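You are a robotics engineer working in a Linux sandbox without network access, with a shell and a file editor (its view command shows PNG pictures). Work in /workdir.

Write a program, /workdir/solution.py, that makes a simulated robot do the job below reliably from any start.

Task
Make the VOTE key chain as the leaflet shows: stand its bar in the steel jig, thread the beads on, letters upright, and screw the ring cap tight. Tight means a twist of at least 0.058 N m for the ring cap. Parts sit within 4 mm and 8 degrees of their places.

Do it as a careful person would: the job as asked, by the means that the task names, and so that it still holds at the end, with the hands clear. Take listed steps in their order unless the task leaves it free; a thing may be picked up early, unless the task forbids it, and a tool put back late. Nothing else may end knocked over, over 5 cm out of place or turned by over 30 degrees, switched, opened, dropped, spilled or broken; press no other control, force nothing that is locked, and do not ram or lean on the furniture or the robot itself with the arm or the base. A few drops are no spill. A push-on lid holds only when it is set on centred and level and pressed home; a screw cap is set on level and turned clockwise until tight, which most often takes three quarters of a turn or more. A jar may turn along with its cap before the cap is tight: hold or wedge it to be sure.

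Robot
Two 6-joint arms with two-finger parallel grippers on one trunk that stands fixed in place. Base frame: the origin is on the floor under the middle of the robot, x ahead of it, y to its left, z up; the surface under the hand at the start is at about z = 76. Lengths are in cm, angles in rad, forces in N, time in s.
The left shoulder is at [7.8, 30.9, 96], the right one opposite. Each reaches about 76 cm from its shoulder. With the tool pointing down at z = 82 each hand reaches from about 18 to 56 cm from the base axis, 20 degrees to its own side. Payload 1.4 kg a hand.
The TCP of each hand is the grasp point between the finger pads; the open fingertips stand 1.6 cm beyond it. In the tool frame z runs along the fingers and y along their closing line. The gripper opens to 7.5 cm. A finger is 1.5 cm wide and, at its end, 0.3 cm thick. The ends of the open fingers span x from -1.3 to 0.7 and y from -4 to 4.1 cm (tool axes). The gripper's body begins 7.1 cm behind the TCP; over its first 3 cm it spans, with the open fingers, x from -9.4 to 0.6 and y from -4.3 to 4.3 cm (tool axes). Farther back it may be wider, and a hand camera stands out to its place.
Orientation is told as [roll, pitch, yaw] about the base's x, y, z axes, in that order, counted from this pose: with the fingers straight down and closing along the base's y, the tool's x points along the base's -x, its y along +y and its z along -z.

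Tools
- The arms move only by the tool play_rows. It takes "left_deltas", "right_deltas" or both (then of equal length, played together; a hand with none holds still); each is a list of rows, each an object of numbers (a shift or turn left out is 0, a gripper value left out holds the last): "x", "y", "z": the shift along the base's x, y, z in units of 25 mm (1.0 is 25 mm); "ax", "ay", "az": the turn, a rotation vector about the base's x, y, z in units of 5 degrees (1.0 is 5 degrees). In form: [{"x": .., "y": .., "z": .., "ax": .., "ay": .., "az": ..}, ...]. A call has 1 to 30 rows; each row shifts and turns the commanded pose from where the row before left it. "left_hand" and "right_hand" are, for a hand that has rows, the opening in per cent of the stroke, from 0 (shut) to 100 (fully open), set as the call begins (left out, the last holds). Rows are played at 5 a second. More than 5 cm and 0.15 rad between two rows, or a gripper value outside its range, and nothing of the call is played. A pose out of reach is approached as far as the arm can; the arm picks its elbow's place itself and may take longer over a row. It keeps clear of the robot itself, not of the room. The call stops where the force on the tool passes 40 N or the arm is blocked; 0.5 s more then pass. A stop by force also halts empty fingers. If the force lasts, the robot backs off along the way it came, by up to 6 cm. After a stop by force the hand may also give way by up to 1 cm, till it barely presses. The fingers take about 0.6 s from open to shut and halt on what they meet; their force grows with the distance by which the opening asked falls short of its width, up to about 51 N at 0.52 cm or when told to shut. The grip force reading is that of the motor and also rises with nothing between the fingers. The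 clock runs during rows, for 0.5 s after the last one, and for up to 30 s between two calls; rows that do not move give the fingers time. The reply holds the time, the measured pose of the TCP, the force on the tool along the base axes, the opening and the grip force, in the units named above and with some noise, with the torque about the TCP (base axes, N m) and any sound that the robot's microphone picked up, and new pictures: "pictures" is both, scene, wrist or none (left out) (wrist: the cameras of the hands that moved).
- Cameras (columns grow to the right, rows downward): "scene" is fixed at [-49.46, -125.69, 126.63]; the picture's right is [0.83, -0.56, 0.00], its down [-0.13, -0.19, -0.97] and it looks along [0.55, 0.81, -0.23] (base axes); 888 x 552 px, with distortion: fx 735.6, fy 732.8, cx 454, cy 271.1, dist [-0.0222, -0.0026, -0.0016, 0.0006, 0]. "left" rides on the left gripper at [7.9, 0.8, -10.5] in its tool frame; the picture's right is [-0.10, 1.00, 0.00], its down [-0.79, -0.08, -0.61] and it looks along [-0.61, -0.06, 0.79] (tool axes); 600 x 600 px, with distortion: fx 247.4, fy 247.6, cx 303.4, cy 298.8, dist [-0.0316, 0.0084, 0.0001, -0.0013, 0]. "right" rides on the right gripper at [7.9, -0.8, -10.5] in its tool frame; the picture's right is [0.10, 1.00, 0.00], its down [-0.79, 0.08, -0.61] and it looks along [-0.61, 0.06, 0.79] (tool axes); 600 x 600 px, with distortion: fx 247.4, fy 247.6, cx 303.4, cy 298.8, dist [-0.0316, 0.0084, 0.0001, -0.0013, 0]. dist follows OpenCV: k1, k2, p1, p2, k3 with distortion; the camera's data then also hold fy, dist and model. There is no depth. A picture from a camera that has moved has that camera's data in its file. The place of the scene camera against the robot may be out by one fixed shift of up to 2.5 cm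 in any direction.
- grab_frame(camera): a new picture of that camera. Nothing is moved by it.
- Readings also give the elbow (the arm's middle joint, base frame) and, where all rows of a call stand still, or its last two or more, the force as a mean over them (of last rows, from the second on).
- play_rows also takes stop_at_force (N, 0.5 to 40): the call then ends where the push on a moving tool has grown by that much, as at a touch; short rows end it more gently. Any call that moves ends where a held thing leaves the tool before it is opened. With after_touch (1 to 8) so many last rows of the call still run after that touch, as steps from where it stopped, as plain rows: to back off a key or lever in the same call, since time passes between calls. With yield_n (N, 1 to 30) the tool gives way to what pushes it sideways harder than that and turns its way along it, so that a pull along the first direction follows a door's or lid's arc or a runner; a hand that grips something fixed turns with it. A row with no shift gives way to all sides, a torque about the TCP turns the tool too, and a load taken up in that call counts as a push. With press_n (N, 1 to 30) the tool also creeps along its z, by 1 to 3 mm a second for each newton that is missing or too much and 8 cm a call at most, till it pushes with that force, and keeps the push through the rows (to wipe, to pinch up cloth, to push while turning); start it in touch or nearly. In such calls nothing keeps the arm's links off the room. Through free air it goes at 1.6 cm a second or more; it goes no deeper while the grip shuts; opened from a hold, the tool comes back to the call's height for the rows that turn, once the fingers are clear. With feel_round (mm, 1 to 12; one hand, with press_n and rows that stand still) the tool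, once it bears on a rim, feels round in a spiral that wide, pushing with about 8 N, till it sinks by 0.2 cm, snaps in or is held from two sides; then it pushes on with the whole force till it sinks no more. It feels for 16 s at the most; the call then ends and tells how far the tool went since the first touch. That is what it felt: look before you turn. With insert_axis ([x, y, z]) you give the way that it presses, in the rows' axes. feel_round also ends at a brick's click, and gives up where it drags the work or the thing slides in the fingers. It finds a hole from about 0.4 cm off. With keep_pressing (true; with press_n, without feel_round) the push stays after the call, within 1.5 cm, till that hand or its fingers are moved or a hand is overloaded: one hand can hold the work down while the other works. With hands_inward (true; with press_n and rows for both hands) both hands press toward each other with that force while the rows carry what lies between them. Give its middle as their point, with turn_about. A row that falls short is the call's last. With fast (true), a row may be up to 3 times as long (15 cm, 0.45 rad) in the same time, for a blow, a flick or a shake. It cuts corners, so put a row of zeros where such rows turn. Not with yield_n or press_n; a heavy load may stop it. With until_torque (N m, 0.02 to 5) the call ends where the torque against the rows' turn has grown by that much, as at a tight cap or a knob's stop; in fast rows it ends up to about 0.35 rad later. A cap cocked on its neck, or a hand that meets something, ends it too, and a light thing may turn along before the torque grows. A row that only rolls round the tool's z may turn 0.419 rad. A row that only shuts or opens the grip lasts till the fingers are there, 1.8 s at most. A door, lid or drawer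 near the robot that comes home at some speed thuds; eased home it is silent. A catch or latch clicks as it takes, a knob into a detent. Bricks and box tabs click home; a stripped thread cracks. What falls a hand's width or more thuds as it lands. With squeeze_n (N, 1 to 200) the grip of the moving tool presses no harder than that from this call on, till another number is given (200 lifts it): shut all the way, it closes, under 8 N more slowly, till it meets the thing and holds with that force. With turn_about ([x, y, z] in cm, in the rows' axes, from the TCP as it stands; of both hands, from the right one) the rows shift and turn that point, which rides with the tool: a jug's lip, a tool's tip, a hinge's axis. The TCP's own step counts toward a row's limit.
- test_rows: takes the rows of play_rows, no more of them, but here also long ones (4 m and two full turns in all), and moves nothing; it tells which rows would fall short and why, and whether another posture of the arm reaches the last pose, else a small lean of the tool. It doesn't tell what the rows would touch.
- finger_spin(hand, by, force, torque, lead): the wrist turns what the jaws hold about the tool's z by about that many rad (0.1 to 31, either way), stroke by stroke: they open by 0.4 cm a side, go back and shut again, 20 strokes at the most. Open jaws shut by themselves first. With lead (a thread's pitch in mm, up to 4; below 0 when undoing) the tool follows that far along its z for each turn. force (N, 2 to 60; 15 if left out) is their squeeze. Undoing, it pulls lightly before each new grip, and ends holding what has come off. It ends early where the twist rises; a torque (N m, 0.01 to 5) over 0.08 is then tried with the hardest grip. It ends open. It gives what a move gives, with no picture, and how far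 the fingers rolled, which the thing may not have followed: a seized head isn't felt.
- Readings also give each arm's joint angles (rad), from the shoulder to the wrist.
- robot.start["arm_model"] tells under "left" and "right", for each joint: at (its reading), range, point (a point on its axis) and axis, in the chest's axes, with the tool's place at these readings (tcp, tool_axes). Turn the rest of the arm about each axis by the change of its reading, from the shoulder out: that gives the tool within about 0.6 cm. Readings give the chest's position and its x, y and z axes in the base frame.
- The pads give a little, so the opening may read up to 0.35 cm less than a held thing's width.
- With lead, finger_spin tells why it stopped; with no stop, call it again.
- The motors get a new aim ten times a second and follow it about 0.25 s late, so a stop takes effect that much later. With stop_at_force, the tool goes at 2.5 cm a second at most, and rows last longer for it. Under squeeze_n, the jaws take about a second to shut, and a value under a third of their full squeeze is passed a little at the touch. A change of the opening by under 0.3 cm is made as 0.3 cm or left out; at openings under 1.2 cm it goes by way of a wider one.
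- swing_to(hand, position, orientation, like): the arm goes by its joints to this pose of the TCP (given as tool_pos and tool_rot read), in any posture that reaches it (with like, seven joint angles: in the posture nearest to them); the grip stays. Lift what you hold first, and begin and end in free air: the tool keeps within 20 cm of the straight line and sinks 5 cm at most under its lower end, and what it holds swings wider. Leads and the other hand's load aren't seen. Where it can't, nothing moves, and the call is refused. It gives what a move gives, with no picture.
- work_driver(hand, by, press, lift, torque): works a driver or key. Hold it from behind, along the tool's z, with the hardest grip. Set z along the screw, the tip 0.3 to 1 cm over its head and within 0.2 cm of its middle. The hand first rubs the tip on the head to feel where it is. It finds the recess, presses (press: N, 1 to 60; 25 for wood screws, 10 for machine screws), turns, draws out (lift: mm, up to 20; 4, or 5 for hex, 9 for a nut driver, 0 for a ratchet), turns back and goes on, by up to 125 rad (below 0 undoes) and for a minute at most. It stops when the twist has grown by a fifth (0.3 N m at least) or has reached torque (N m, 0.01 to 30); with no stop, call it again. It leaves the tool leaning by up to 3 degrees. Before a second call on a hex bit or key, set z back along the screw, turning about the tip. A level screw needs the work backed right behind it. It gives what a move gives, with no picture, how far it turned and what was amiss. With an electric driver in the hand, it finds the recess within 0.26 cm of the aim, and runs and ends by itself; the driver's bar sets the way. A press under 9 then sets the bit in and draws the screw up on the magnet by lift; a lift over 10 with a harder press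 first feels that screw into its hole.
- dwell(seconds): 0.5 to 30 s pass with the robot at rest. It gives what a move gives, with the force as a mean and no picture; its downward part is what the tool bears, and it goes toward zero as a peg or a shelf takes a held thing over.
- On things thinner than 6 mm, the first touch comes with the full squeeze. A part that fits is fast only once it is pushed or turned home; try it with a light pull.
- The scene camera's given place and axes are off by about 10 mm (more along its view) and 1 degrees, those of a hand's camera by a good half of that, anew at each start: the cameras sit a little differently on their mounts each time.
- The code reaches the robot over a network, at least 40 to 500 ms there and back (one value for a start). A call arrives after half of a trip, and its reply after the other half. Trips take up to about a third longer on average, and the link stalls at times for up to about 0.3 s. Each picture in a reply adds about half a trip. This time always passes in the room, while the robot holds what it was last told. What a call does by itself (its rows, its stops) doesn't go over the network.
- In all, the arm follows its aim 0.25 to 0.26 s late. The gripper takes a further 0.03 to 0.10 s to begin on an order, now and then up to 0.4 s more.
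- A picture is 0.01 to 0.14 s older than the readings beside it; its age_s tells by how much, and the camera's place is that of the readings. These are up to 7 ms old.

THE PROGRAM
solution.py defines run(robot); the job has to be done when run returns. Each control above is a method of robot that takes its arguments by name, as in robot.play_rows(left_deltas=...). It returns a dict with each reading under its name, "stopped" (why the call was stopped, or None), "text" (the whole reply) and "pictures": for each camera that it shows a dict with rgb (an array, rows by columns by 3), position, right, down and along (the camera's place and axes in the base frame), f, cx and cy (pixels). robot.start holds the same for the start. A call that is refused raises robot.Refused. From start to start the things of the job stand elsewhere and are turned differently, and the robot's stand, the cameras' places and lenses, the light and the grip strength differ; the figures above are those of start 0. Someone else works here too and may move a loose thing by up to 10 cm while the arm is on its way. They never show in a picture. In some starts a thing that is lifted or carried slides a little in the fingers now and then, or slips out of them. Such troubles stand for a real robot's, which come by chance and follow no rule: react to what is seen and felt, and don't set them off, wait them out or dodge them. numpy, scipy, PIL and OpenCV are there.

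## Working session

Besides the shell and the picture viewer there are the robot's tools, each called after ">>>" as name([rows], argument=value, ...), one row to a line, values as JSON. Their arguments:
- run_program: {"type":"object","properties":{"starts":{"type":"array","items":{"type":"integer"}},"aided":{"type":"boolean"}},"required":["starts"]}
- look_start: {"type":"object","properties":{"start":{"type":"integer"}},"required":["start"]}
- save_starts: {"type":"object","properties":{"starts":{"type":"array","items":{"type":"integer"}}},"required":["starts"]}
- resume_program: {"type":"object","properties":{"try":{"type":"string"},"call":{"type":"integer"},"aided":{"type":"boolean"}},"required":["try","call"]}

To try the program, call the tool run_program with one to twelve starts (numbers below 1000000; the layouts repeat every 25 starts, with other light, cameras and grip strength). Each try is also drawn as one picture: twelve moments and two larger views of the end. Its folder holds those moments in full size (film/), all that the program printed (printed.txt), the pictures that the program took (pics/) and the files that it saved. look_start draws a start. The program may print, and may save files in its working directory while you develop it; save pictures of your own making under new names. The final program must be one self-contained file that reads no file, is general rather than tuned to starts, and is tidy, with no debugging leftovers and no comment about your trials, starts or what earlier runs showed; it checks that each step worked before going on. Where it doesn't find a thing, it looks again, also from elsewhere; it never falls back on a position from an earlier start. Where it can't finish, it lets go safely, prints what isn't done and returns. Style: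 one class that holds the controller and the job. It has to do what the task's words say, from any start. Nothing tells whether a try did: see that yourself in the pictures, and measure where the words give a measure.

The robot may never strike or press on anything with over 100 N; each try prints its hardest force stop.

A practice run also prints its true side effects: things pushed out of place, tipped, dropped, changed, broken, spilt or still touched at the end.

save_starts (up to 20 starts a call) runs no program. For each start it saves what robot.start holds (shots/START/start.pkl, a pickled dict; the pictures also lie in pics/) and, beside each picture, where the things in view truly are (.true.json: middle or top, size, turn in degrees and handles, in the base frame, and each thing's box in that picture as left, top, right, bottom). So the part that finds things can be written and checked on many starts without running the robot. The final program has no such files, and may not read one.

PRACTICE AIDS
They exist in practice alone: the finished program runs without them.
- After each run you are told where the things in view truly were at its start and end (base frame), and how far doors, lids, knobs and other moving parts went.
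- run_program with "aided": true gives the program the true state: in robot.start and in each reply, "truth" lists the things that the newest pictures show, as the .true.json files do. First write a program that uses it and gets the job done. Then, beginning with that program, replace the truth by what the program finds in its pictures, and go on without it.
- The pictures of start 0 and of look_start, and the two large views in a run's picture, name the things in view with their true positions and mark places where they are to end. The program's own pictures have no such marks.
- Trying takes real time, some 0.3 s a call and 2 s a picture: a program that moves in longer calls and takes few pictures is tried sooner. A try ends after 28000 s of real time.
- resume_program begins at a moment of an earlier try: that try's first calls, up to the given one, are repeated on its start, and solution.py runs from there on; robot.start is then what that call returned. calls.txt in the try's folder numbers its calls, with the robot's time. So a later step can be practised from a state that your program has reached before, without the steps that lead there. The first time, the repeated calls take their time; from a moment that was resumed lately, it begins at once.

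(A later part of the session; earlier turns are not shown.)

View /workdir/tmp/b.jpg

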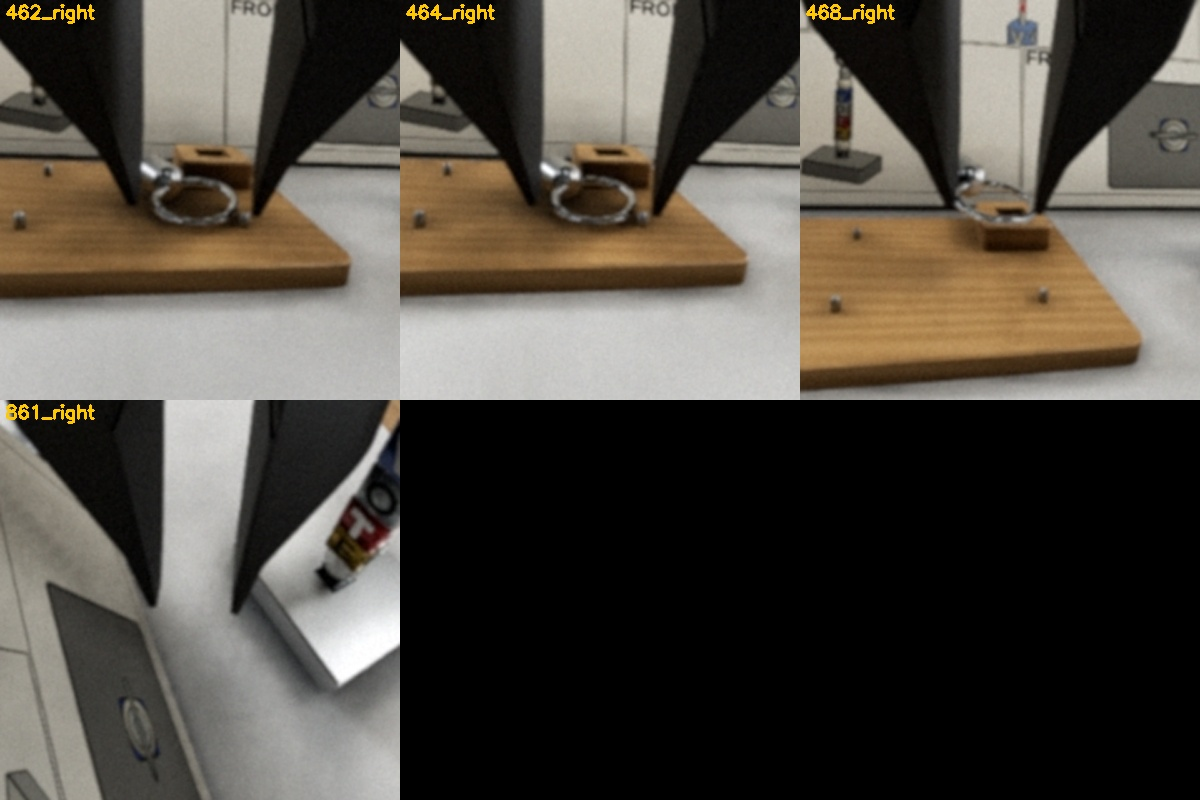

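View /workdir/tmp/a.jpg

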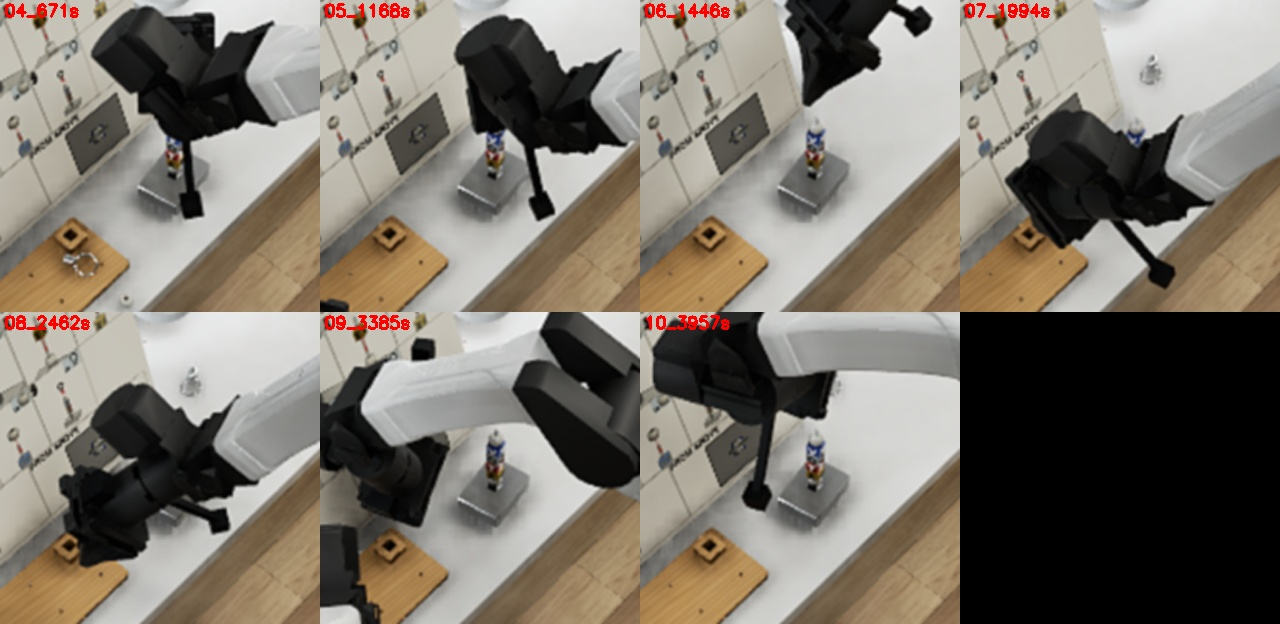

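```bash
cd /workdir; cat dev/p5.py
```

```text
    # ------------------------------------------------------------ getting to know the bench

    def take_in(self, views, spreads):
        """Adds views to those of the bench, learns the arms' errors from them all and finds the board."""
        for view in views:
            view.features = find_features(view)
            self.pairs += [(len(self.views), k, *shared) for k, known in enumerate(self.views)
                           if (shared := match_features(view, known))]
            self.views.append(view)
        self.shift_views(inv(self.level))
        adjust(self.views, self.pairs, self.errors, spreads)
        board = find_board(self.high)
        if board is None:
            raise RuntimeError("the board is not to be seen")
        board, score = fit(board_model, views_of(self.views, board[:3, 3], 16, 4.0), board, blurs=(0.15, 0.1))
        if score < 0.15:
            raise RuntimeError("the board is no longer where it was")
        self.board = pose(rz(heading(board[:3, 0])), [*board[:2, 3], TABLE + BOARD[2]])
        self.level = self.board @ inv(board)
        self.shift_views(self.level)

    def shift_views(self, T):
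        for view in self.views:
            view.T = T @ view.T

    def tiles(self, centre=None, radius=np.inf):
        """The middles of square tiles that cover the bench round the board, or their part round centre."""
        board, front = (apply(inv(self.edge), T[:3, 3]) for T in (self.board, self.leaflet))
        xs, ys = np.arange(TILE / 2, front[0] + 9, TILE), board[1] + np.arange(-36, 27, TILE)
        tiles = apply(self.edge, list(itertools.product(xs, ys, [0.8])))
        leaflet = self.obstacles()[3:4]
        return [tile for tile in tiles if clearance(tile[None], 0.0, leaflet) > -1.5
                and (centre is None or np.hypot(*(tile - centre)[:2]) < radius)]

    def scan(self):
        """Pictures of the bench from high up, with both wrists turned many ways."""
        views = []
        for right, left in SCAN:
            goals = {hand: pose(aim(rad(yaw), rad(pitch)), [x, y, z])
                     for hand, (x, y, z, yaw, pitch) in zip(HANDS, (right, left))}
            if self.leaflet is None:
                paths = {hand: self.joint_path(hand, [self.joints_to_read(hand, goals[hand])]) for hand in HANDS}
                self.move(paths, dict.fromkeys(HANDS, STROKE))
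                views += [self.snap(hand) for hand in HANDS]
            else:
                views += [self.snap(hand) for hand in HANDS if self.try_travel(hand, goals[hand])]
        return views

    def map_bench(self):
        """Finds the table's edge, the leaflet, the jig and the bar, which the hands have to keep clear of."""
        self.edge, self.bare = find_table(self.high)
        leaflet = find_leaflet(self.high, triangulate(self.views, self.pairs), self.board)
        if leaflet is None:
            raise RuntimeError("the leaflet is not to be seen")
        self.leaflet, known = leaflet, self.parts.get("jig")
        jig, score = find_jig(self.views, self.tiles(), not self.placed, [] if known is None else [known])
        if score < 0.3:
            raise RuntimeError("the jig is not to be seen")
        if known is not None and jig[:3, 0] @ known[:3, 0] < 0:
            jig = jig @ pose(rz(np.pi))
        stack = ORDER[:self.placed]
        self.parts = {name: jig @ inv(known) @ T if name in stack else T
                      for name, T in self.parts.items() if name in stack or self.is_held(name)}
        self.parts["jig"] = jig
        self.identify(self.views, [apply(self.board, BLOCK_AT + 1.5 * UP)], 0.3, ["bar"])
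        if "bar" in self.parts and norm(self.parts["bar"][:3, 3] - apply(self.board, BLOCK_AT)) < 0.6:
            self.parts["bar"] = pose(self.board[:3, :3], self.parts["bar"][:3, 3])

    def close_views(self):
        """Pictures of the board and the jig from nearby."""
        jig, views = self.parts["jig"][:3, 3], []
        along = sorted((apply(self.board, (x, y, 0.0)) for x, y in ((-9, -4), (-5, 3), (0, -4), (5, 3), (11, -2))),
                       key=lambda place: place[1])
        for place in along[::-1]:
            views += self.inspect(place, 2, ("left",), reach=15.0, slope=rad(50))
        self.park("left")
        for place in along[2::-1] + [jig]:
            views += self.inspect(place, 2, ("right",), reach=15.0, slope=rad(50))
        return views + self.inspect(jig + 9 * UP, 3, ("right",), reach=15.0, slope=rad(20), apart=1.0)

    def survey(self):
        """Looks the whole bench over; the same pictures calibrate the arms."""
        known = [body_of(name, T) for name, T in self.parts.items() if name in ORDER[self.placed:] and not self.is_held(name)]
        self.high, self.views, self.pairs = self.scan(), [], []
        self.take_in(self.high, (20, 12, 8, 5, 3, 2, 1.5, 1, 0.7, 0.5, 0.5, 0.5))
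        self.map_bench()
        self.take_in(self.close_views(), (6, 4, 3, 2, 1.5, 1, 0.7, 0.5, 0.5))
        self.map_bench()
        # The topmost part that is still to be seen on the jig tells how far the work has got.
        while self.placed and not self.check_seated(ORDER[self.placed - 1], [], 0.25 if self.placed > len(self.mounted) else 0.2):
            self.placed -= 1
            self.mounted = self.mounted[:self.placed]
            del self.parts[ORDER[self.placed]]
        name = ORDER[min(self.placed, len(BEADS) + 1)]
        doubtful = self.look_for(known, [self.high, self.views])
        # A part that slipped out of the fingers over the jig may have fallen into its seat.
        if not self.is_held(name) and any(lost.endswith(name.split()[-1]) for lost in self.missing()):
            twin = self.parts.get(name)
            if self.check_seated(name, [], 0.33) and twin is not None:
                self.parts["last round"] = twin
        if self.missing():
            board, views = apply(inv(self.edge), self.board[:3, 3]), []
            for side in (22, 14, 6, -2, -10, -20, -30):
                views += self.inspect(apply(self.edge, board + (0.0, side, 0.0)), 3, reach=19.0)
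            doubtful += self.look_for([], [views])
        for find in best_first(doubtful):
            self.enter(find, 0.19)

    # ------------------------------------------------------------ finding the parts

    def missing(self):
        return [name for name in ORDER if name not in self.parts]

    def is_vacant(self, place):
        boxes = self.obstacles()
        return clearance(place[None], 0.0, boxes[3:5] + boxes[5 + len(PEGS):]) > 0.35

    def recognise(self, kinds, views, place):
        """The find that fits the views best at a place; it counts for less where the fingers have shut in vain."""
        finds, doubt = [], 0.04 * sum(norm(place - miss) < 1.2 for miss in self.misses)
        for kind in kinds:
            if all(find.score < 0.5 for find in finds):
                T, score = search(kind, views, place)
                finds.append(Record(kind=kind, T=T, place=place, score=score - doubt - 0.06 * (kind == "round")))
        return best_first(finds)[0]

    def enter(self, find, least):
        """Takes a find for a missing part if it is at least that good; tells whether it did."""
        names = [name for name in self.missing() if name.endswith(find.kind)]
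        if not names or find.score < least or not self.is_vacant(body_of(find.kind, find.T)):
            return False
        self.parts[names[0]] = squared_up(find.kind, find.T)
        return True

    def identify(self, views, places, least, names=ORDER):
        """Enters the missing parts that the views show at these places; gives the finds left in doubt."""
        doubtful = []
        for place in places:
            wanted, boxes = {name.split()[-1] for name in names if name not in self.parts}, self.obstacles()
            if wanted and self.is_vacant(place):
                open_views = [view for view in views if not is_hidden(place, place - view.T[:3, 3], boxes)]
                seen = max(views_of(open_views, place, 6), views_of(views, place, 3), key=len)
                if len(seen) > 1 and (kinds := [kind for kind in kinds_for(colour_at(seen, place)) if kind in wanted]):
                    find = self.recognise(kinds, seen, place)
                    doubtful += [] if self.enter(find, least) else [find]
        return doubtful

    def look_for(self, places, batches):
        """Searches these places and then the bench in batches of views, looks closer where in doubt, and gives what stays so."""
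        doubtful, tried = self.identify(batches[-1], places, 0.42), list(places)
        areas = [(self.tiles(), (0.0, BOARD[2]), 20), (self.tiles(self.parts["jig"][:3, 3], 1.3 * TILE), (JIG[2],), 3)]
        for views in batches:
            if self.missing():
                places = [T[:3, 3] for tiles, heights, count in areas
                          for T in sweep(lump_model, views, tiles, [np.eye(3)], heights, 0.2, 1.0)[:count]]
                places = [place for place in places if all(norm(place - other) > 0.5 for other in tried)]
                tried += places
                doubtful += self.identify(batches[-1], places, 0.42)
        for find in [find for find in best_first(doubtful) if find.score > 0.18 and self.is_vacant(find.place)][:6]:
            if self.missing() and self.is_vacant(find.place):
                doubtful += self.identify(self.inspect(find.place, 3), [find.place], 0.35)
        return doubtful

    def find_again(self, name):
        """Looks at a part that was put down, since it may have settled another way."""
        place, kind = body_of(name, self.parts[name]), name.split()[-1]
        views = self.inspect(place, 3)
        del self.parts[name]
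        if len(views) > 1:
            T = search(kind, views, place)[0]
            find = self.recognise([kind], aligned(model_of(name), views, T), body_of(name, T))
            self.enter(find, {"cube": 0.35, "round": 0.18}.get(kind_of(name), 0.26))

    def confirm(self, name, hand, within=0.5):
        """Sets a hand's pose right against a resting part; False where its camera should show that part and doesn't."""
        T, view = self.parts[name], self.snap(hand)
        shift = misplacement(view, Record(model=resting_model(name, T), T=T, point=np.zeros(3)), within, within)
        if shift is None:
            return is_hidden(body_of(name, T), body_of(name, T) - view.T[:3, 3], self.obstacles([name])[5 + len(PEGS):])
        self.bias[hand] = self.bias[hand] + shift
        return True
```

```bash
cd /workdir; cat dev/p2b.py; cat dev/replay.py; cat dev/sol_mid.py
```

```text
# ---------------------------------------------------------------- finding things on the bench

CUBE_SIDES = np.array([np.eye(3), rx(np.pi)] + [rz(k * np.pi / 2) @ rx(np.pi / 2) for k in range(4)])


def blobs(mask, places):
    """The places (x, y) of each patch of a mask, the largest first."""
    labels, count = ndimage.label(mask)
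    return sorted((places[labels == k + 1][:, :2] for k in range(count)), key=len, reverse=True)


def rectangle(points):
    """The middle, length, breadth and heading of the smallest rectangle round points."""
    middle, (a, b), angle = cv2.minAreaRect(np.float32(points))
    return np.array(middle), max(a, b), min(a, b), rad(angle) + (np.pi / 2 if b > a else 0.0)


def opened(mask, size):
    return cv2.morphologyEx(np.uint8(mask), cv2.MORPH_OPEN, np.ones((size, size), np.uint8))


def find_board(views):
    """The pose of the wooden board, or None."""
    top = TABLE + BOARD[2]
    image, places = plan_view(views, *BENCH, top, 0.2)
    wood = (image[..., 0] - image[..., 2]) / (image.sum(-1) + 0.1) > 0.1
    for patch in blobs(opened(wood, 9), places):
        middle, length, breadth, yaw = rectangle(patch)
        if abs(length - BOARD[0]) < 3 and abs(breadth - BOARD[1]) < 2.5:
            T = pose(rz(yaw), [*middle, top])
            T = fit(board_model, views_of(views, T[:3, 3], 10, 4.0), T, blurs=(0.8, 0.5, 0.3, 0.15, 0.1))[0]
            ends = [T, T @ pose(rz(np.pi))]
            blocks = [fit(block_model, views_of(views, apply(end, BLOCK_AT), 6), end, (0, 0, 0, 0.1, 0.1, 0.1))[1]
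                      for end in ends]
            return ends[int(np.argmax(blocks))]
    return None


def find_table(views):
    """A frame on the table's front edge with x away from the robot, and rows (x, y, how far it is bare all round)."""
    image, places = plan_view(views, *BENCH, TABLE, 0.25)
    light, tint = image.mean(-1), (image[..., 0] - image[..., 2]) / (image.sum(-1) + 0.1)
    labels, _ = ndimage.label(opened((light > 0.6) & (np.abs(tint) < 0.06), 5))
    bare = (labels > 0) & (np.bincount(labels.ravel())[labels] > 2400)
    front = places[bare.argmax(0), np.arange(bare.shape[1])][bare.any(0)]
    slope, start = stats.siegelslopes(front[:, 0], front[:, 1])
    room = 0.25 * ndimage.distance_transform_edt(np.pad(bare, 1))[1:-1, 1:-1]
    return pose(rz(-np.arctan(slope)), [start, 0.0, TABLE]), np.c_[places[::4, ::4, :2].reshape(-1, 2), room[::4, ::4].ravel()]


def triangulate(views, pairs):
    """The places of matched features that were seen from clearly different directions."""
    places = []
    for i, j, rays_i, rays_j in pairs:
        A, B = views[i].T, views[j].T
        a, b, base = rays_i @ A[:3, :3].T, rays_j @ B[:3, :3].T, B[:3, 3] - A[:3, 3]
        cosine = (a * b).sum(1)
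        along = (a @ base - cosine * (b @ base)) / (1 - cosine ** 2 + 1e-9)
        good = (np.abs(epipolar(A, B, rays_i, rays_j)[0]) < 0.8) & (cosine < np.cos(rad(10))) & (along > 3)
        places.append((A[:3, 3] + a * along[:, None])[good])
    return np.vstack(places)


def find_plane(points, normal, within, width):
    """The unit normal, near the given one, and the points of the plane that holds most of the points."""
    random, best = np.random.default_rng(0), points[:0]
    for a, b, c in points[random.integers(len(points), size=(600, 3))]:
        tried = unit(np.cross(b - a, c - a))
        if abs(tried @ normal) > np.cos(within):
            best = max(best, points[np.abs((points - a) @ tried) < width], key=len)
    if len(best) < 20:
        return None, best
    for _ in range(3):
        middle = best.mean(0)
        found = np.linalg.eigh(np.cov(best.T))[1][:, 0]
        best = points[np.abs((points - middle) @ found) < width]
    return found * np.sign(found @ normal), best


def find_leaflet(views, points, board):
    """The pose of the leaflet that stands behind the board, or None."""
    behind = points - board[:3, 3]
    behind = points[(behind[:, 0] > 0) & (behind[:, 0] < 30) & (behind[:, 2] > 1) & (behind[:, 2] < 32)]
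    normal, sheet = find_plane(behind, ry(LEAFLET_LEAN)[:, 0], 0.4, 0.25) if len(behind) > 20 else (None, None)
    if normal is None:
        return None
    R = rz(heading(normal)) @ ry(LEAFLET_LEAN)
    foot = sheet.mean(0) - R[:, 2] * (sheet[:, 2].mean() - TABLE) / R[2, 2]
    middle = np.array([0.0, 0.0, 10.0])
    seen = views_of(views, foot + R @ middle, 8, 4.0)
    shifts = np.outer(np.arange(-16, 16, 0.3), R[:, 1])
    T = best_of(leaflet_model, seen, foot + R @ middle, [R], shifts, 0.5, 1, middle, 38.0)[0]
    return fit(leaflet_model, seen, T, SLIDING, blurs=(0.4, 0.2))[0]


def sweep(model, views, tiles, turns, heights, blur, size):
    """Poses on square tiles of the bench where a thing of this size seems to be, the likeliest first."""
    shifts, found = grid_of(TILE / 2, blur, heights), []
    for centre in tiles:
        patches = close_ups(views_of(views, centre, 6), centre, 0.8 * TILE + size, blur)
        for R in turns if len(patches) > 1 else ():
            scores = agreement(model, patches, pose(R, centre), np.broadcast_to(R, (len(shifts), 3, 3)), centre + shifts)
            found += [(scores[k], pose(R, centre + shifts[k])) for k in np.argsort(-scores)[:150] if scores[k] > 0.1]
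    poses = []
    for _, T in sorted(found, key=lambda pair: -pair[0]):
        if all(np.hypot(*(T[:2, 3] - other[:2, 3])) > 1.3 * size for other in poses):
            poses.append(T)
    return poses


def best_fit(model, views, options, **how):
    return max((fit(model, views, T, **how) for T in options), key=lambda found: found[1], default=(None, -1.0))


def find_jig(views, tiles, empty, guesses):
    """The jig's pose, at one of the guesses or on the tiles, and how well it fits."""
    model, turns = functools.partial(jig_model, empty=empty), [rz(a) for a in rad(np.arange(0, 180, 15))]

    def options():
        yield from guesses
        yield from sweep(model, views, tiles, turns, (TABLE + JIG[2] - tiles[0][2],), 0.5, 5.0)[:12]

    best = (None, -1.0)
    for T in options():
        if len(seen := views_of(views, T[:3, 3], 7, 2.0)) > 1:
            best = max(best, fit(model, seen, T, SLIDING, blurs=(0.4, 0.2, 0.1, 0.06)), key=lambda found: found[1])
        if best[1] > 0.42:
            break
    return best


def colour_at(views, centre):
    """The white-balanced colour of a bead's body at centre."""
    colours = []
    for view in views:
        spots = [circle(centre, view.T[:3, 3] - centre, radius, 16)[:, :3] for radius in (0.4, 0.65)]
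        colours.append(sample(view.rgb, project(view, np.vstack(spots))) / white_of(view))
    return np.vstack(colours)


def kinds_for(colours):
    """The kinds of part that may show these colours."""
    red, green, blue = (colours / (colours.sum(1, keepdims=True) + 0.05)).T
    if np.mean((red > 0.5) & (green < 0.26)) > 0.25:
        return ["T"]
    if np.mean(blue > 0.43) > 0.25:
        return ["V"]
    if np.mean(colours.max(1) < 0.22) > 0.45:
        return ["bar", "O", "E"]
    return ["E"] if np.mean(blue < 0.16) > 0.4 else ["round", "O", "cap", "E"]


def search(name, views, centre):
    """The pose of a part that lies, stands or leans with its body near centre, and how well it fits."""
    model, kind = model_of(name), kind_of(name)
    near, close = grid_of(0.4, 0.2, (-0.4, 0.0, 0.4)), grid_of(0.1, 0.1, (-0.1, 0.0, 0.1))
    if kind == "cube":
        leans = [np.eye(3)] + [rz(a) @ rx(rad(25)) @ rz(-a) for a in rad(np.arange(0, 360, 60))]
        turns = [lean @ rz(a) for lean in leans for a in rad(np.arange(0, 90, 15))]
        blanks = [fit(blank_model, views, T, blurs=(0.15,))[0] for T in best_of(blank_model, views, centre, turns, near, 0.2, 3)]
        options = [T for blank in blanks
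                   for T in best_of(model, views, blank[:3, 3], blank[:3, :3] @ CUBE_SIDES, close, 0.12, 2)]
        return best_fit(model, views, options)
    if kind == "round":
        turns = [np.eye(3)] + [rz(a) @ rx(rad(tilt)) for tilt, step in ((25, 60), (50, 30), (78, 18))
                               for a in rad(np.arange(0, 360, step))]
        options = best_of(model, views, centre, turns, grid_of(0.5, 0.1), 0.12, 4)
        return best_fit(model, views, options, sway=(0.5, 0.5, 0.5, 0.3, 0.3, 0.07), blurs=(0.12, 0.06))
    if kind == "cap":
        turns = [rz(a) @ rx(rad(tilt)) @ rz(rad(roll)) for a in rad(np.arange(0, 360, 15))
                 for tilt, roll in ((0, 0), (80, 0), (98, 0), (113, 0), (95, -25), (95, 25), (95, -65), (95, 65))]
        options = [T for body in (0.7, RING_HEIGHT)
                   for T in best_of(model, views, centre, turns, near * 1.5, 0.22, 3, body * UP, 5.0)]
        return best_fit(model, views, options)
    upright = [rz(a) for a in rad(np.arange(0, 90, 15))]
    fallen = [rz(a) @ rx(rad(tilt)) for a in rad(np.arange(0, 360, 6)) for tilt in (92, 102)]
    finds = []
    for turns in (upright, fallen):
        model = resting_model(name, turns[0])
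        options = [T for body in (1.0, 1.8) for T in best_of(model, views, centre, turns, near, 0.25, 2, body * UP, 13.0)]
        finds.append(best_fit(model, views, options))
    return max(finds, key=lambda found: found[1])


def best_first(finds):
    return sorted(finds, key=lambda find: -find.score)


def squared_up(name, T):
    """T without its tilt, where the part rests nearly flat on one of its faces."""
    axes = T[:3, :3].T if kind_of(name) == "cube" else T[None, :3, 2]
    axis = axes[np.abs(axes[:, 2]).argmax()]
    axis = axis * np.sign(axis[2])
    within = {"cube": 10, "round": 14}.get(kind_of(name), 5)
    return pose(turn_onto(axis, UP) @ T[:3, :3], T[:3, 3]) if angle_between(axis, UP) < rad(within) else T
# rebuilds a run's first survey from its pictures (cached in tmp/map_RUN.pkl) and loads its dumped views
from offplan import *
import json,wrap as W
def pic(run,name):
    f='/workdir/runs/%s/pics/%s'%(run,name); d=json.load(open(f+'.json')); d['rgb']=cv2.imread(f+'.png')[:,:,::-1].copy(); return d
def rebuild(run):
    c='/workdir/tmp/map_%s.pkl'%run
    if os.path.exists(c):
        j=KeyChainJob.__new__(KeyChainJob); vars(j).update(pickle.load(open(c,'rb'))); return j
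    ck=glob.glob('/workdir/runs/%s/ck_survey0_*.pkl'%run)[0]; j=load(ck); n=int(ck.split('_')[-1][:-4]); old=j.board; G=j.G
    views=[]
    for f in sorted(glob.glob('/workdir/runs/%s/pics/*.json'%run)):
        name=os.path.basename(f)[:-5]; k,h=name.split('_')[:2]
        if 0<int(k)<=n+1 and h in HANDS:
            p=pic(run,name); q=joints_for(camera_pose(p)@inv(j.mount[h]),h)
            views.append(Record(hand=h,rgb=p['rgb'],lens=j.lens[h],q=q,mount=j.mount[h],T=j.tool_at(h,q)@j.eye(h),clear=hand_mask(j.lens[h],j.eye(h),7.5,j.size)))
    j.high,j.views,j.pairs=views[:14],[],[]
    j.take_in(views,(4,3,2,1.5,1,0.7,0.5,0.5))
    D=old@inv(j.board); j.level=D@j.level; j.shift_views(D); j.board=old
    pickle.dump(vars(j),open(c,'wb')); return j
def dumps(run):
    for f in sorted(glob.glob('/workdir/runs/%s/v0*.pkl'%run)):
        d=pickle.load(open(f,'rb')); v=Record(**d['view']); v.rgb=cv2.imdecode(v.rgb,1); v.clear=cv2.imdecode(v.clear,0); d['view']=v; d['call']=int(f[-8:-4]); yield Record(**d)
def truth_of(d,name,T):
    ts=[t for t in d.truth if t['name']==NAMES[name.split()[-1]]]
    return min(ts,key=lambda t:norm(mid(name,T)-apply(d.G,t['centre'])),default=None)
def views_between(run,j,a,b,widths=(7.5,)):
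    views=[]; calls=[int(l.split()[0]) for l in open('/workdir/runs/%s/calls.txt'%run) if 'grab_frame' in l]
    fs=[f for f in sorted(glob.glob('/workdir/runs/%s/pics/*.json'%run),key=lambda f:int(os.path.basename(f).split('_')[0])) if not os.path.basename(f).startswith('000')]
    for k,f in zip(calls[-len(fs):],fs):
        name=os.path.basename(f)[:-5]; h=name.split('_')[1]
        if a<k<=b and h in HANDS:
            p=pic(run,name); q=joints_for(camera_pose(p)@inv(j.mount[h]),h); j.bias[h]=np.zeros(3)
            m=np.minimum.reduce([hand_mask(j.lens[h],j.eye(h),w,j.size) for w in widths])
            views.append(Record(hand=h,rgb=p['rgb'],lens=j.lens[h],q=q,mount=j.mount[h],T=j.tool_at(h,q)@j.eye(h),clear=m))
    return views
def last_ck(run,call):
    return max((f for f in glob.glob('/workdir/runs/%s/ck_*.pkl'%run) if int(f.split('_')[-1][:-4])<=call),key=lambda f:int(f.split('_')[-1][:-4]))
def sheet(views,model,T,half,c=None,out='/workdir/tmp/a.jpg',n=220):
    ims=[draw(v,model,T,half,n,c) for v in views]
    while len(ims)%6 and len(ims)>6: ims.append(ims[0]*0)
    cv2.imwrite(out,np.vstack([np.hstack(ims[i:i+6]) for i in range(0,len(ims),6)])[:,:,::-1])
# takes over an unaided try at the cap (all beads on): survey, checkpoint, stop
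import sys; sys.path.insert(0,'/workdir/dev')
from wrap import *
@guarded
def run(robot):
    pics={}
    r=robot.dwell(seconds=1.0)
    for h in HANDS: pics[h]=robot.grab_frame(camera=h)['pictures'][h]
    p=Proxy(robot); p.start=dict(r,pictures=pics); S.ck=True; j=S.job=KeyChainJob(p); S.calls=BASE+3
    j.high,j.views,j.pairs=j.scan(),[],[]
    j.take_in(j.high,(20,12,8,5,3,2,1.5,1,0.7,0.5,0.5,0.5))
    j.edge,j.bare=find_table(j.high); j.leaflet=find_leaflet(j.high,triangulate(j.views,j.pairs),j.board)
    j.parts['jig']=find_jig(j.views,j.tiles(),False,[])[0]
    for n in ORDER[:7]: j.parts[n]=j.seat(n,j.parts['jig'])
    j.mounted=ORDER[:7]; j.placed=7
    j.survey(); print(j.parts.get('cap'),j.mounted,trs('cap'))
BASE=334
```

```bash
cd /workdir; cat dev/p4.py; grep -n -E "^(TILE|BENCH|SCAN|LIGHT|SQUEEZE|FIRM|TOUCH)" -A1 solution.py | head -30
```

```text
# ---------------------------------------------------------------- the controller and the job

class KeyChainJob:
    def __init__(self, robot):
        self.robot = robot
        self.reply = robot.start
        self.mount = {hand: inv(reading_pose(robot.start, hand)) @ camera_pose(robot.start["pictures"][hand])
                      for hand in HANDS}
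        self.lens = {hand: lens_of(robot.start["pictures"][hand]) for hand in HANDS}
        self.size = robot.start["pictures"]["right"]["rgb"].shape[:2]
        self.errors = {hand: np.zeros(len(ARM_ERROR)) for hand in HANDS}
        self.level = np.eye(4)
        self.command = {hand: reading_pose(robot.start, hand) for hand in HANDS}
        self.lead = {hand: np.zeros(3) for hand in HANDS}
        self.bias = {hand: np.zeros(3) for hand in HANDS}
        self.high, self.views, self.pairs = [], [], []
        self.board = self.edge = self.leaflet = self.bare = None
        self.parts, self.misses = {}, []
        self.load = dict.fromkeys(HANDS)
        self.mounted, self.placed, self.turns_left = [], 0, dict.fromkeys(LETTERS, 4)
        self.turned, self.tight = 0.0, False
        self.attempt, self.setbacks = (None, None), collections.Counter()
        self.random = np.random.default_rng(0)

    # ------------------------------------------------------------ where the hands are

    def eye(self, hand):
        return nudged(self.mount[hand], self.errors[hand][6:])

    def joints(self, hand):
        return joints_for(reading_pose(self.reply, hand), hand)

    def tool_at(self, hand, q):
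        """The true pose of the fingers where the joints read q."""
        return shifted(self.level @ arm_chain(q + joint_error(q, hand, self.errors[hand]), hand)[1], self.bias[hand])

    def tool(self, hand):
        return self.tool_at(hand, self.joints(hand))

    def joints_to_read(self, hand, T):
        """What the joints read with the fingers truly at T, or None out of reach."""
        q = joints_for(inv(self.level) @ shifted(T, -self.bias[hand]), hand)
        return None if q is None else q - joint_error(q, hand, self.errors[hand])

    def slack(self, hand, T):
        """How far the arm is from a joint's end or the robot's body with the fingers at T; negative out of reach."""
        q = self.joints_to_read(hand, T)
        least = -1.0 if q is None else min(((q - JOINT_LOW) * LOW_WEIGHT).min(), (JOINT_HIGH - q).min())
        return least if least < -0.1 or (gap := body_gap(q, hand)) >= 3.0 else min(least, 0.05 * gap)

    def width(self, hand):
        return self.reply[hand + "_width"]

    # ------------------------------------------------------------ moving

    def play(self, paths, widths=None, **options):
        """Commands a list of poses, as they are read, for each hand; tells why it stopped, if it did."""
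        count = max(map(len, paths.values()))
        rows = {}
        for hand, path in paths.items():
            poses = [self.command[hand]] + path + path[-1:] * (count - len(path))
            steps = [between(a, b) / np.repeat([rad(5), 2.5], 3) for a, b in zip(poses, poses[1:])]
            rows[hand] = [dict(zip(("ax", "ay", "az", "x", "y", "z"), map(float, step))) for step in steps]
            self.command[hand] = path[-1]
        for hand, width in (widths or {}).items():
            options[hand + "_hand"] = float(np.clip(100 * width / STROKE, 0, 100))
        for first in range(0, count, 30):
            deltas = {hand + "_deltas": rows[hand][first:first + 30] for hand in rows}
            self.reply = self.robot.play_rows(**deltas, **options)
            if why := self.reply["stopped"] or "out of reach" * ("out of reach" in self.reply["text"]):
                break
        for hand in paths:
            reading = reading_pose(self.reply, hand)
            if why or norm(between(reading, self.command[hand])[3:]) > 2.5:
                self.command[hand], self.lead[hand] = reading, np.zeros(3)
        return why

    def move(self, paths, widths=None, **options):
        """Plays paths along which nothing should be met."""
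        if why := self.play(paths, widths, **options):
            raise RuntimeError("a move was cut short: %s" % why)

    def grip(self, hand, width, **options):
        self.move({hand: [self.command[hand]]}, {hand: width}, **options)

    def joint_path(self, hand, stops, step=3.5):
        """Poses, as they are read, along straight lines in the joints from here through these joint angles."""
        # The arm's own command drifts from the sum of the rows, so it is reckoned anew from the reading.
        self.command[hand] = nudged(self.command[hand], 0.7 * between(self.command[hand], reading_pose(self.reply, hand)))
        path, q = [], joints_for(self.command[hand], hand)
        q = self.joints(hand) if q is None else q
        for goal in stops:
            fine = [arm_chain(a, hand)[1] for a in np.linspace(q, goal, 13)]
            longest = max(max(norm(d[3:]) / step, norm(d[:3]) / 0.135) for d in map(between, fine, fine[1:]))
            path += [arm_chain(a, hand)[1] for a in np.linspace(q, goal, int(12 * longest) + 2)[1:]] + fine[-1:]
            q = goal
        self.lead[hand], self.bias[hand] = np.zeros(3), np.zeros(3)
        # A nearly straight arm takes longer to come to rest.
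        return path + path[-1:] * (4 if q[2] < 1.0 else 0)

    def line_path(self, hand, stops, step):
        """Poses, as they are read, that take the fingers straight through these true poses."""
        path = [self.command[hand]]
        for T in stops:
            if self.slack(hand, T) < -0.02:
                raise RuntimeError("the way leads out of the arm's reach")
            start = path[-1]
            way = between(start, shifted(arm_chain(self.joints_to_read(hand, T), hand)[1], self.lead[hand]))
            count = int(max(norm(way[3:]) / step, norm(way[:3]) / 0.11)) + 1
            path += [nudged(start, way * k / count) for k in range(1, count + 1)]
        return path[1:]

    def slide(self, hand, *stops, step=0.5, **options):
        self.move({hand: self.line_path(hand, stops, step)}, **options)

    def lower(self, hand, T, rise=0.6, step=0.3, landed=False, up=UP):
        """After a move down, brings the fingers down onto T with the lead that the joints' friction then needs."""
        trail = self.command[hand][:3, 3] - reading_pose(self.reply, hand)[:3, 3]
        self.lead[hand] = np.clip(self.lead[hand] + [0.7, 0.7, 0.0 if landed else 0.7] * (trail - self.lead[hand]), -0.6, 0.6)
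        self.slide(hand, shifted(T, rise * up), T, step=step)

    def obstacles(self, without=()):
        """Boxes that cover the bench and what stands on it."""
        boxes = [box(self.edge, (39.7, 0.0, -2.5), (80.0, 300.0, 5.0)), box(self.board, -BOARD[2] / 2 * UP, BOARD),
                 box(self.board, BLOCK_AT + BLOCK[2] / 2 * UP, BLOCK),
                 box(self.leaflet, (4.85, 0.0, 15.5), (10.0, LEAFLET[0] + 1.5, 32.0)),
                 box(self.edge, (apply(inv(self.edge), self.leaflet[:3, 3])[0] + 20.0, 0.0, 15.0), (20.0, 300.0, 30.0))]
        boxes += [box(self.board, peg + 0.2 * UP, (0.35, 0.35, 0.5)) for peg in PEGS]
        for name, T in self.parts.items():
            if name not in without and not self.is_held(name):
                boxes += [box(T, *solid) for solid in SOLIDS[kind_of(name)]]
        return boxes

    def is_held(self, name):
        return any(load is not None and load.name == name for load in self.load.values())

    def balls(self, hand, T, width):
        """The centres and radii of balls that cover a hand at T, its forearm and its load."""
        centres, radii = hand_balls(hand, T, width)
        if (load := self.load[hand]) is None:
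            return centres, radii
        corners = apply(T @ load.T, corners_of(load.name))
        return np.vstack([centres, corners]), np.r_[radii, np.zeros(len(corners))]

    def other_balls(self, hand):
        """Balls for a hand to keep off: the other hand, and wide ones round its elbow, where the robot wants more room."""
        other = OTHER[hand]
        centres, radii = thinned(*self.balls(other, self.tool(other), self.width(other)))
        root, elbow, forearm, _ = arm_chain(self.joints(other), other)[0]
        arm = np.vstack([np.linspace(root, elbow, 6), np.linspace(elbow, forearm, 6)[1:4]])
        return np.vstack([centres, arm]), np.r_[radii, [6.5] * len(arm)]

    def room(self, hand, T, width, boxes, other=None):
        """The least gap that the hand at T leaves to these boxes and to the balls of the other hand."""
        centres, radii = self.balls(hand, T, width)
        gap = clearance(centres, radii, boxes, 3.0)
        if other is not None:
            centres, radii = thinned(centres, radii)
            gap = min(gap, (distance.cdist(centres, other[0]) - radii[:, None] - other[1]).min() - 2.0)
        return gap

    def withdraw(self, hand):
        """Draws a hand off what it is near, by the way that leaves it the most room: straight on, or a little and then up."""
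        T, boxes, other = self.tool(hand), self.obstacles(), self.other_balls(hand)
        back, inward = -T[:3, 2], unit((shoulder(hand) - T[:3, 3]) * [1, 1, 0])

        def stops_along(first, then):
            return [shifted(T, min(far, 1.4) * first + max(far - 1.4, 0.0) * then) for far in (0.4, 0.8, 1.4, 2.4, 4.0)]

        def merit(stops):
            gaps = [min(self.room(hand, stop, self.width(hand), boxes, other), 2.0) for stop in stops]
            reach = min(self.slack(hand, stops[2]), self.slack(hand, stops[-1]))
            return gaps[-1] + sum(gap + 20 * min(gap, 0.1) for gap in gaps) + 0.05 * stops[-1][2, 3] - 50 * (reach < 0.02)

        ways = unit(np.array([UP, back, back + UP, back * [1, 1, 0.01], inward + UP, inward]))
        stops = max([stops_along(way, then) for way in ways for then in (way, UP)], key=merit)
        self.slide(hand, stops[2], stops[-1])

    def route(self, hand, goal, width):
        """Joint angles through which the hand gets to goal with room around it and its load, or None."""
        boxes, other, start = self.obstacles(), self.other_balls(hand), self.tool(hand)
        ends = [(T[:3, 3], self.room(hand, T, width, boxes, other)) for T in (start, goal)]
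        if ends[1][1] < 0:
            return None

        def is_free(q):
            T = self.tool_at(hand, q)
            wanted = min([1.5] + [gap - 0.2 + 0.15 * norm(T[:3, 3] - end) for end, gap in ends])
            return self.room(hand, T, width, boxes, other) >= wanted and body_gap(q, hand) > 0.4

        def leg_is_free(a, b):
            return all(map(is_free, np.linspace(a, b, int(np.abs(b - a) @ LEVERS / 1.5) + 2)[1:-1]))

        vias = [pose(aim(-0.3 * SIDE[hand], 0.4), [x, 20.0 * SIDE[hand], 98.0]) for x in (30.0, 40.0)]
        for T in (start, goal):
            high = max(97 - T[2, 3], 2)
            vias += [shifted(T, by) for by in ([0, 0, 4], [0, 0, 10], [-3, 0, 8], [-6, 0, high], [-12, 0, 6], -6 * T[:3, 2])]
        stops = [self.joints(hand), self.joints_to_read(hand, goal)]
        vias = [self.joints_to_read(hand, T) for T in vias if self.slack(hand, T) > 0.02]
        for _ in range(3):
            stops += filter(is_free, vias)
            # A leg counts by its length, and for more where a load that slipped would miss the table.
            places = apply(inv(self.edge), [self.tool_at(hand, q)[:3, 3] for q in stops])
            overhang = np.maximum(3.0 - places[:, 0], 0.0) * (self.load[hand] is not None)
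            costs = distance.cdist(stops, stops, w=LEVERS ** 2) + 1.0 + 2 * (overhang + overhang[:, None])
            if way := cheapest_way(costs, lambda a, b: leg_is_free(stops[a], stops[b])):
                return [stops[k] for k in way]
            shares = self.random.choice([0.0, 0.0, 0.3, 0.7, 1.0, 1.0], (50, 1))
            vias = stops[0] + shares * (stops[1] - stops[0]) + 0.3 * self.random.standard_normal((50, 6))
            vias = np.clip(vias, JOINT_LOW + 0.1 / LOW_WEIGHT, JOINT_HIGH - 0.1)
        return None

    def try_travel(self, hand, goal, width=None):
        """Takes a hand to goal through free air, sending the other hand aside if need be; False with no free way."""
        if self.slack(hand, goal) < 0:
            return False
        span = max(self.width(hand), width or 0.0)
        if self.room(hand, goal, span, [], self.other_balls(hand)) < 1.0 or (way := self.route(hand, goal, span)) is None:
            self.park(OTHER[hand])
            if width is not None and width < span:
                self.grip(hand, span := width)
            way = self.route(hand, goal, span)
        if way is not None:
            self.move({hand: self.joint_path(hand, way)}, None if width is None else {hand: width})
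        return way is not None

    def travel(self, hand, goal, width=None):
        if not self.try_travel(hand, goal, width):
            raise RuntimeError("no free way for the %s hand" % hand)

    def park(self, hand):
        goal = pose(aim(0.0, 0.35), [30.0, 42.0 * SIDE[hand], 97.0])
        if norm(self.tool(hand)[:3, 3] - goal[:3, 3]) > 2:
            way = self.route(hand, goal, self.width(hand))
            if way is not None:
                self.move({hand: self.joint_path(hand, way)})

    # ------------------------------------------------------------ looking

    def snap(self, hand):
        """A picture from a hand's camera, placed by the arm's readings."""
        picture = self.robot.grab_frame(camera=hand)["pictures"][hand]
        q = joints_for(camera_pose(picture) @ inv(self.mount[hand]), hand)
        return self.located(Record(hand=hand, rgb=picture["rgb"], lens=self.lens[hand], q=q, mount=self.mount[hand]))

    def located(self, view):
        """The view with its pose and the mask of what both hands leave clear, as their poses are now known."""
        hand, other = view.hand, OTHER[view.hand]
        view.T = self.tool_at(hand, view.q) @ self.eye(hand)
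        past_other = hand_mask(view.lens, inv(self.tool(other)) @ view.T, self.width(other), self.size)
        view.clear = hand_mask(view.lens, self.eye(hand), self.width(hand), self.size) & cv2.erode(past_other, None)
        return view

    def viewpoint(self, hand, target, reach, dislike, other=None):
        """The cost and the pose from which a hand's camera best sees target, given a dislike of each line of sight."""
        eye, width, here = self.eye(hand), self.width(hand), self.tool(hand)
        mask = cv2.erode(hand_mask(self.lens[hand], eye, width, self.size), np.ones((51, 51), np.uint8))
        boxes, options = self.obstacles() + [box(self.edge, (40.0, 0.0, 2.5), (80.0, 300.0, 5.0))], []
        for yaw, pitch, below in itertools.product(heading(target - shoulder(hand)) + rad(np.arange(-90, 91, 15)),
                                                   rad([-10, 5, 20, 35, 48, 60]), rad([0, 12, 24, 36])):
            R = aim(yaw, pitch)
            sight = eye[:3, :3] @ [0.0, -np.sin(below), np.cos(below)]
            if sample(mask, project(Record(lens=self.lens[hand], T=eye), eye[:3, 3] + sight)) < 1:
                continue
            sight = R @ sight
            cost = dislike(sight)
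            for far in (1.0, 1.25, 1.6, 2.1):
                T = pose(R, target - reach * far * sight - R @ eye[:3, 3])
                way = 0.1 * norm(T[:3, :3] - here[:3, :3]) + norm(T[:3, 3] - here[:3, 3]) / 100
                options.append((far + cost + way, T))
        for cost, T in sorted(options, key=lambda option: option[0]):
            if self.slack(hand, T) > 0.06 and self.room(hand, T, width, boxes, other) > 1.5:
                return cost, T
        return np.inf, None

    def inspect(self, target, count, hands=HANDS, reach=13.0, slope=rad(60), apart=0.7, corner=None):
        """New views of a place from different sides; given the heading of a square's corner, views onto its corners."""
        def dislike(sight):
            novelty = min([angle_between(sight, target - view.T[:3, 3]) for view in views] + [apart])
            askance = 0.0 if corner is None else abs(wrap(heading(sight) - corner, np.pi / 2))
            return 0.8 * abs(dip(sight) - slope) - 2 * novelty + 4 * askance + is_hidden(target, sight, boxes)

        views, boxes = [], self.obstacles()
        for _ in range(count):
            options = [(*self.viewpoint(hand, target, reach, dislike), hand) for hand in hands]
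            for _, T, hand in sorted(options, key=lambda option: option[0] + 2 * (self.load[option[2]] is not None)):
                if T is not None and self.try_travel(hand, T):
                    views.append(self.snap(hand))
                    break
        return views
49:BENCH, TILE = ((28.0, -42.0), (68.0, 42.0)), 5.2
50-# Where the right and the left hand look from at first: x, y, z, and yaw and pitch in degrees.
51:SCAN = [((36, -30, 97, 0, 20), (34, 30, 97, 0, 20)), ((43, -24, 95, 60, 10), (42, 22, 95, -65, 12)),
52-        ((41, -32, 94, -20, 3), (41, 4, 95, -20, 25)), ((41, -16, 94, 5, 8), (40, 16, 94, -10, 5)),
```

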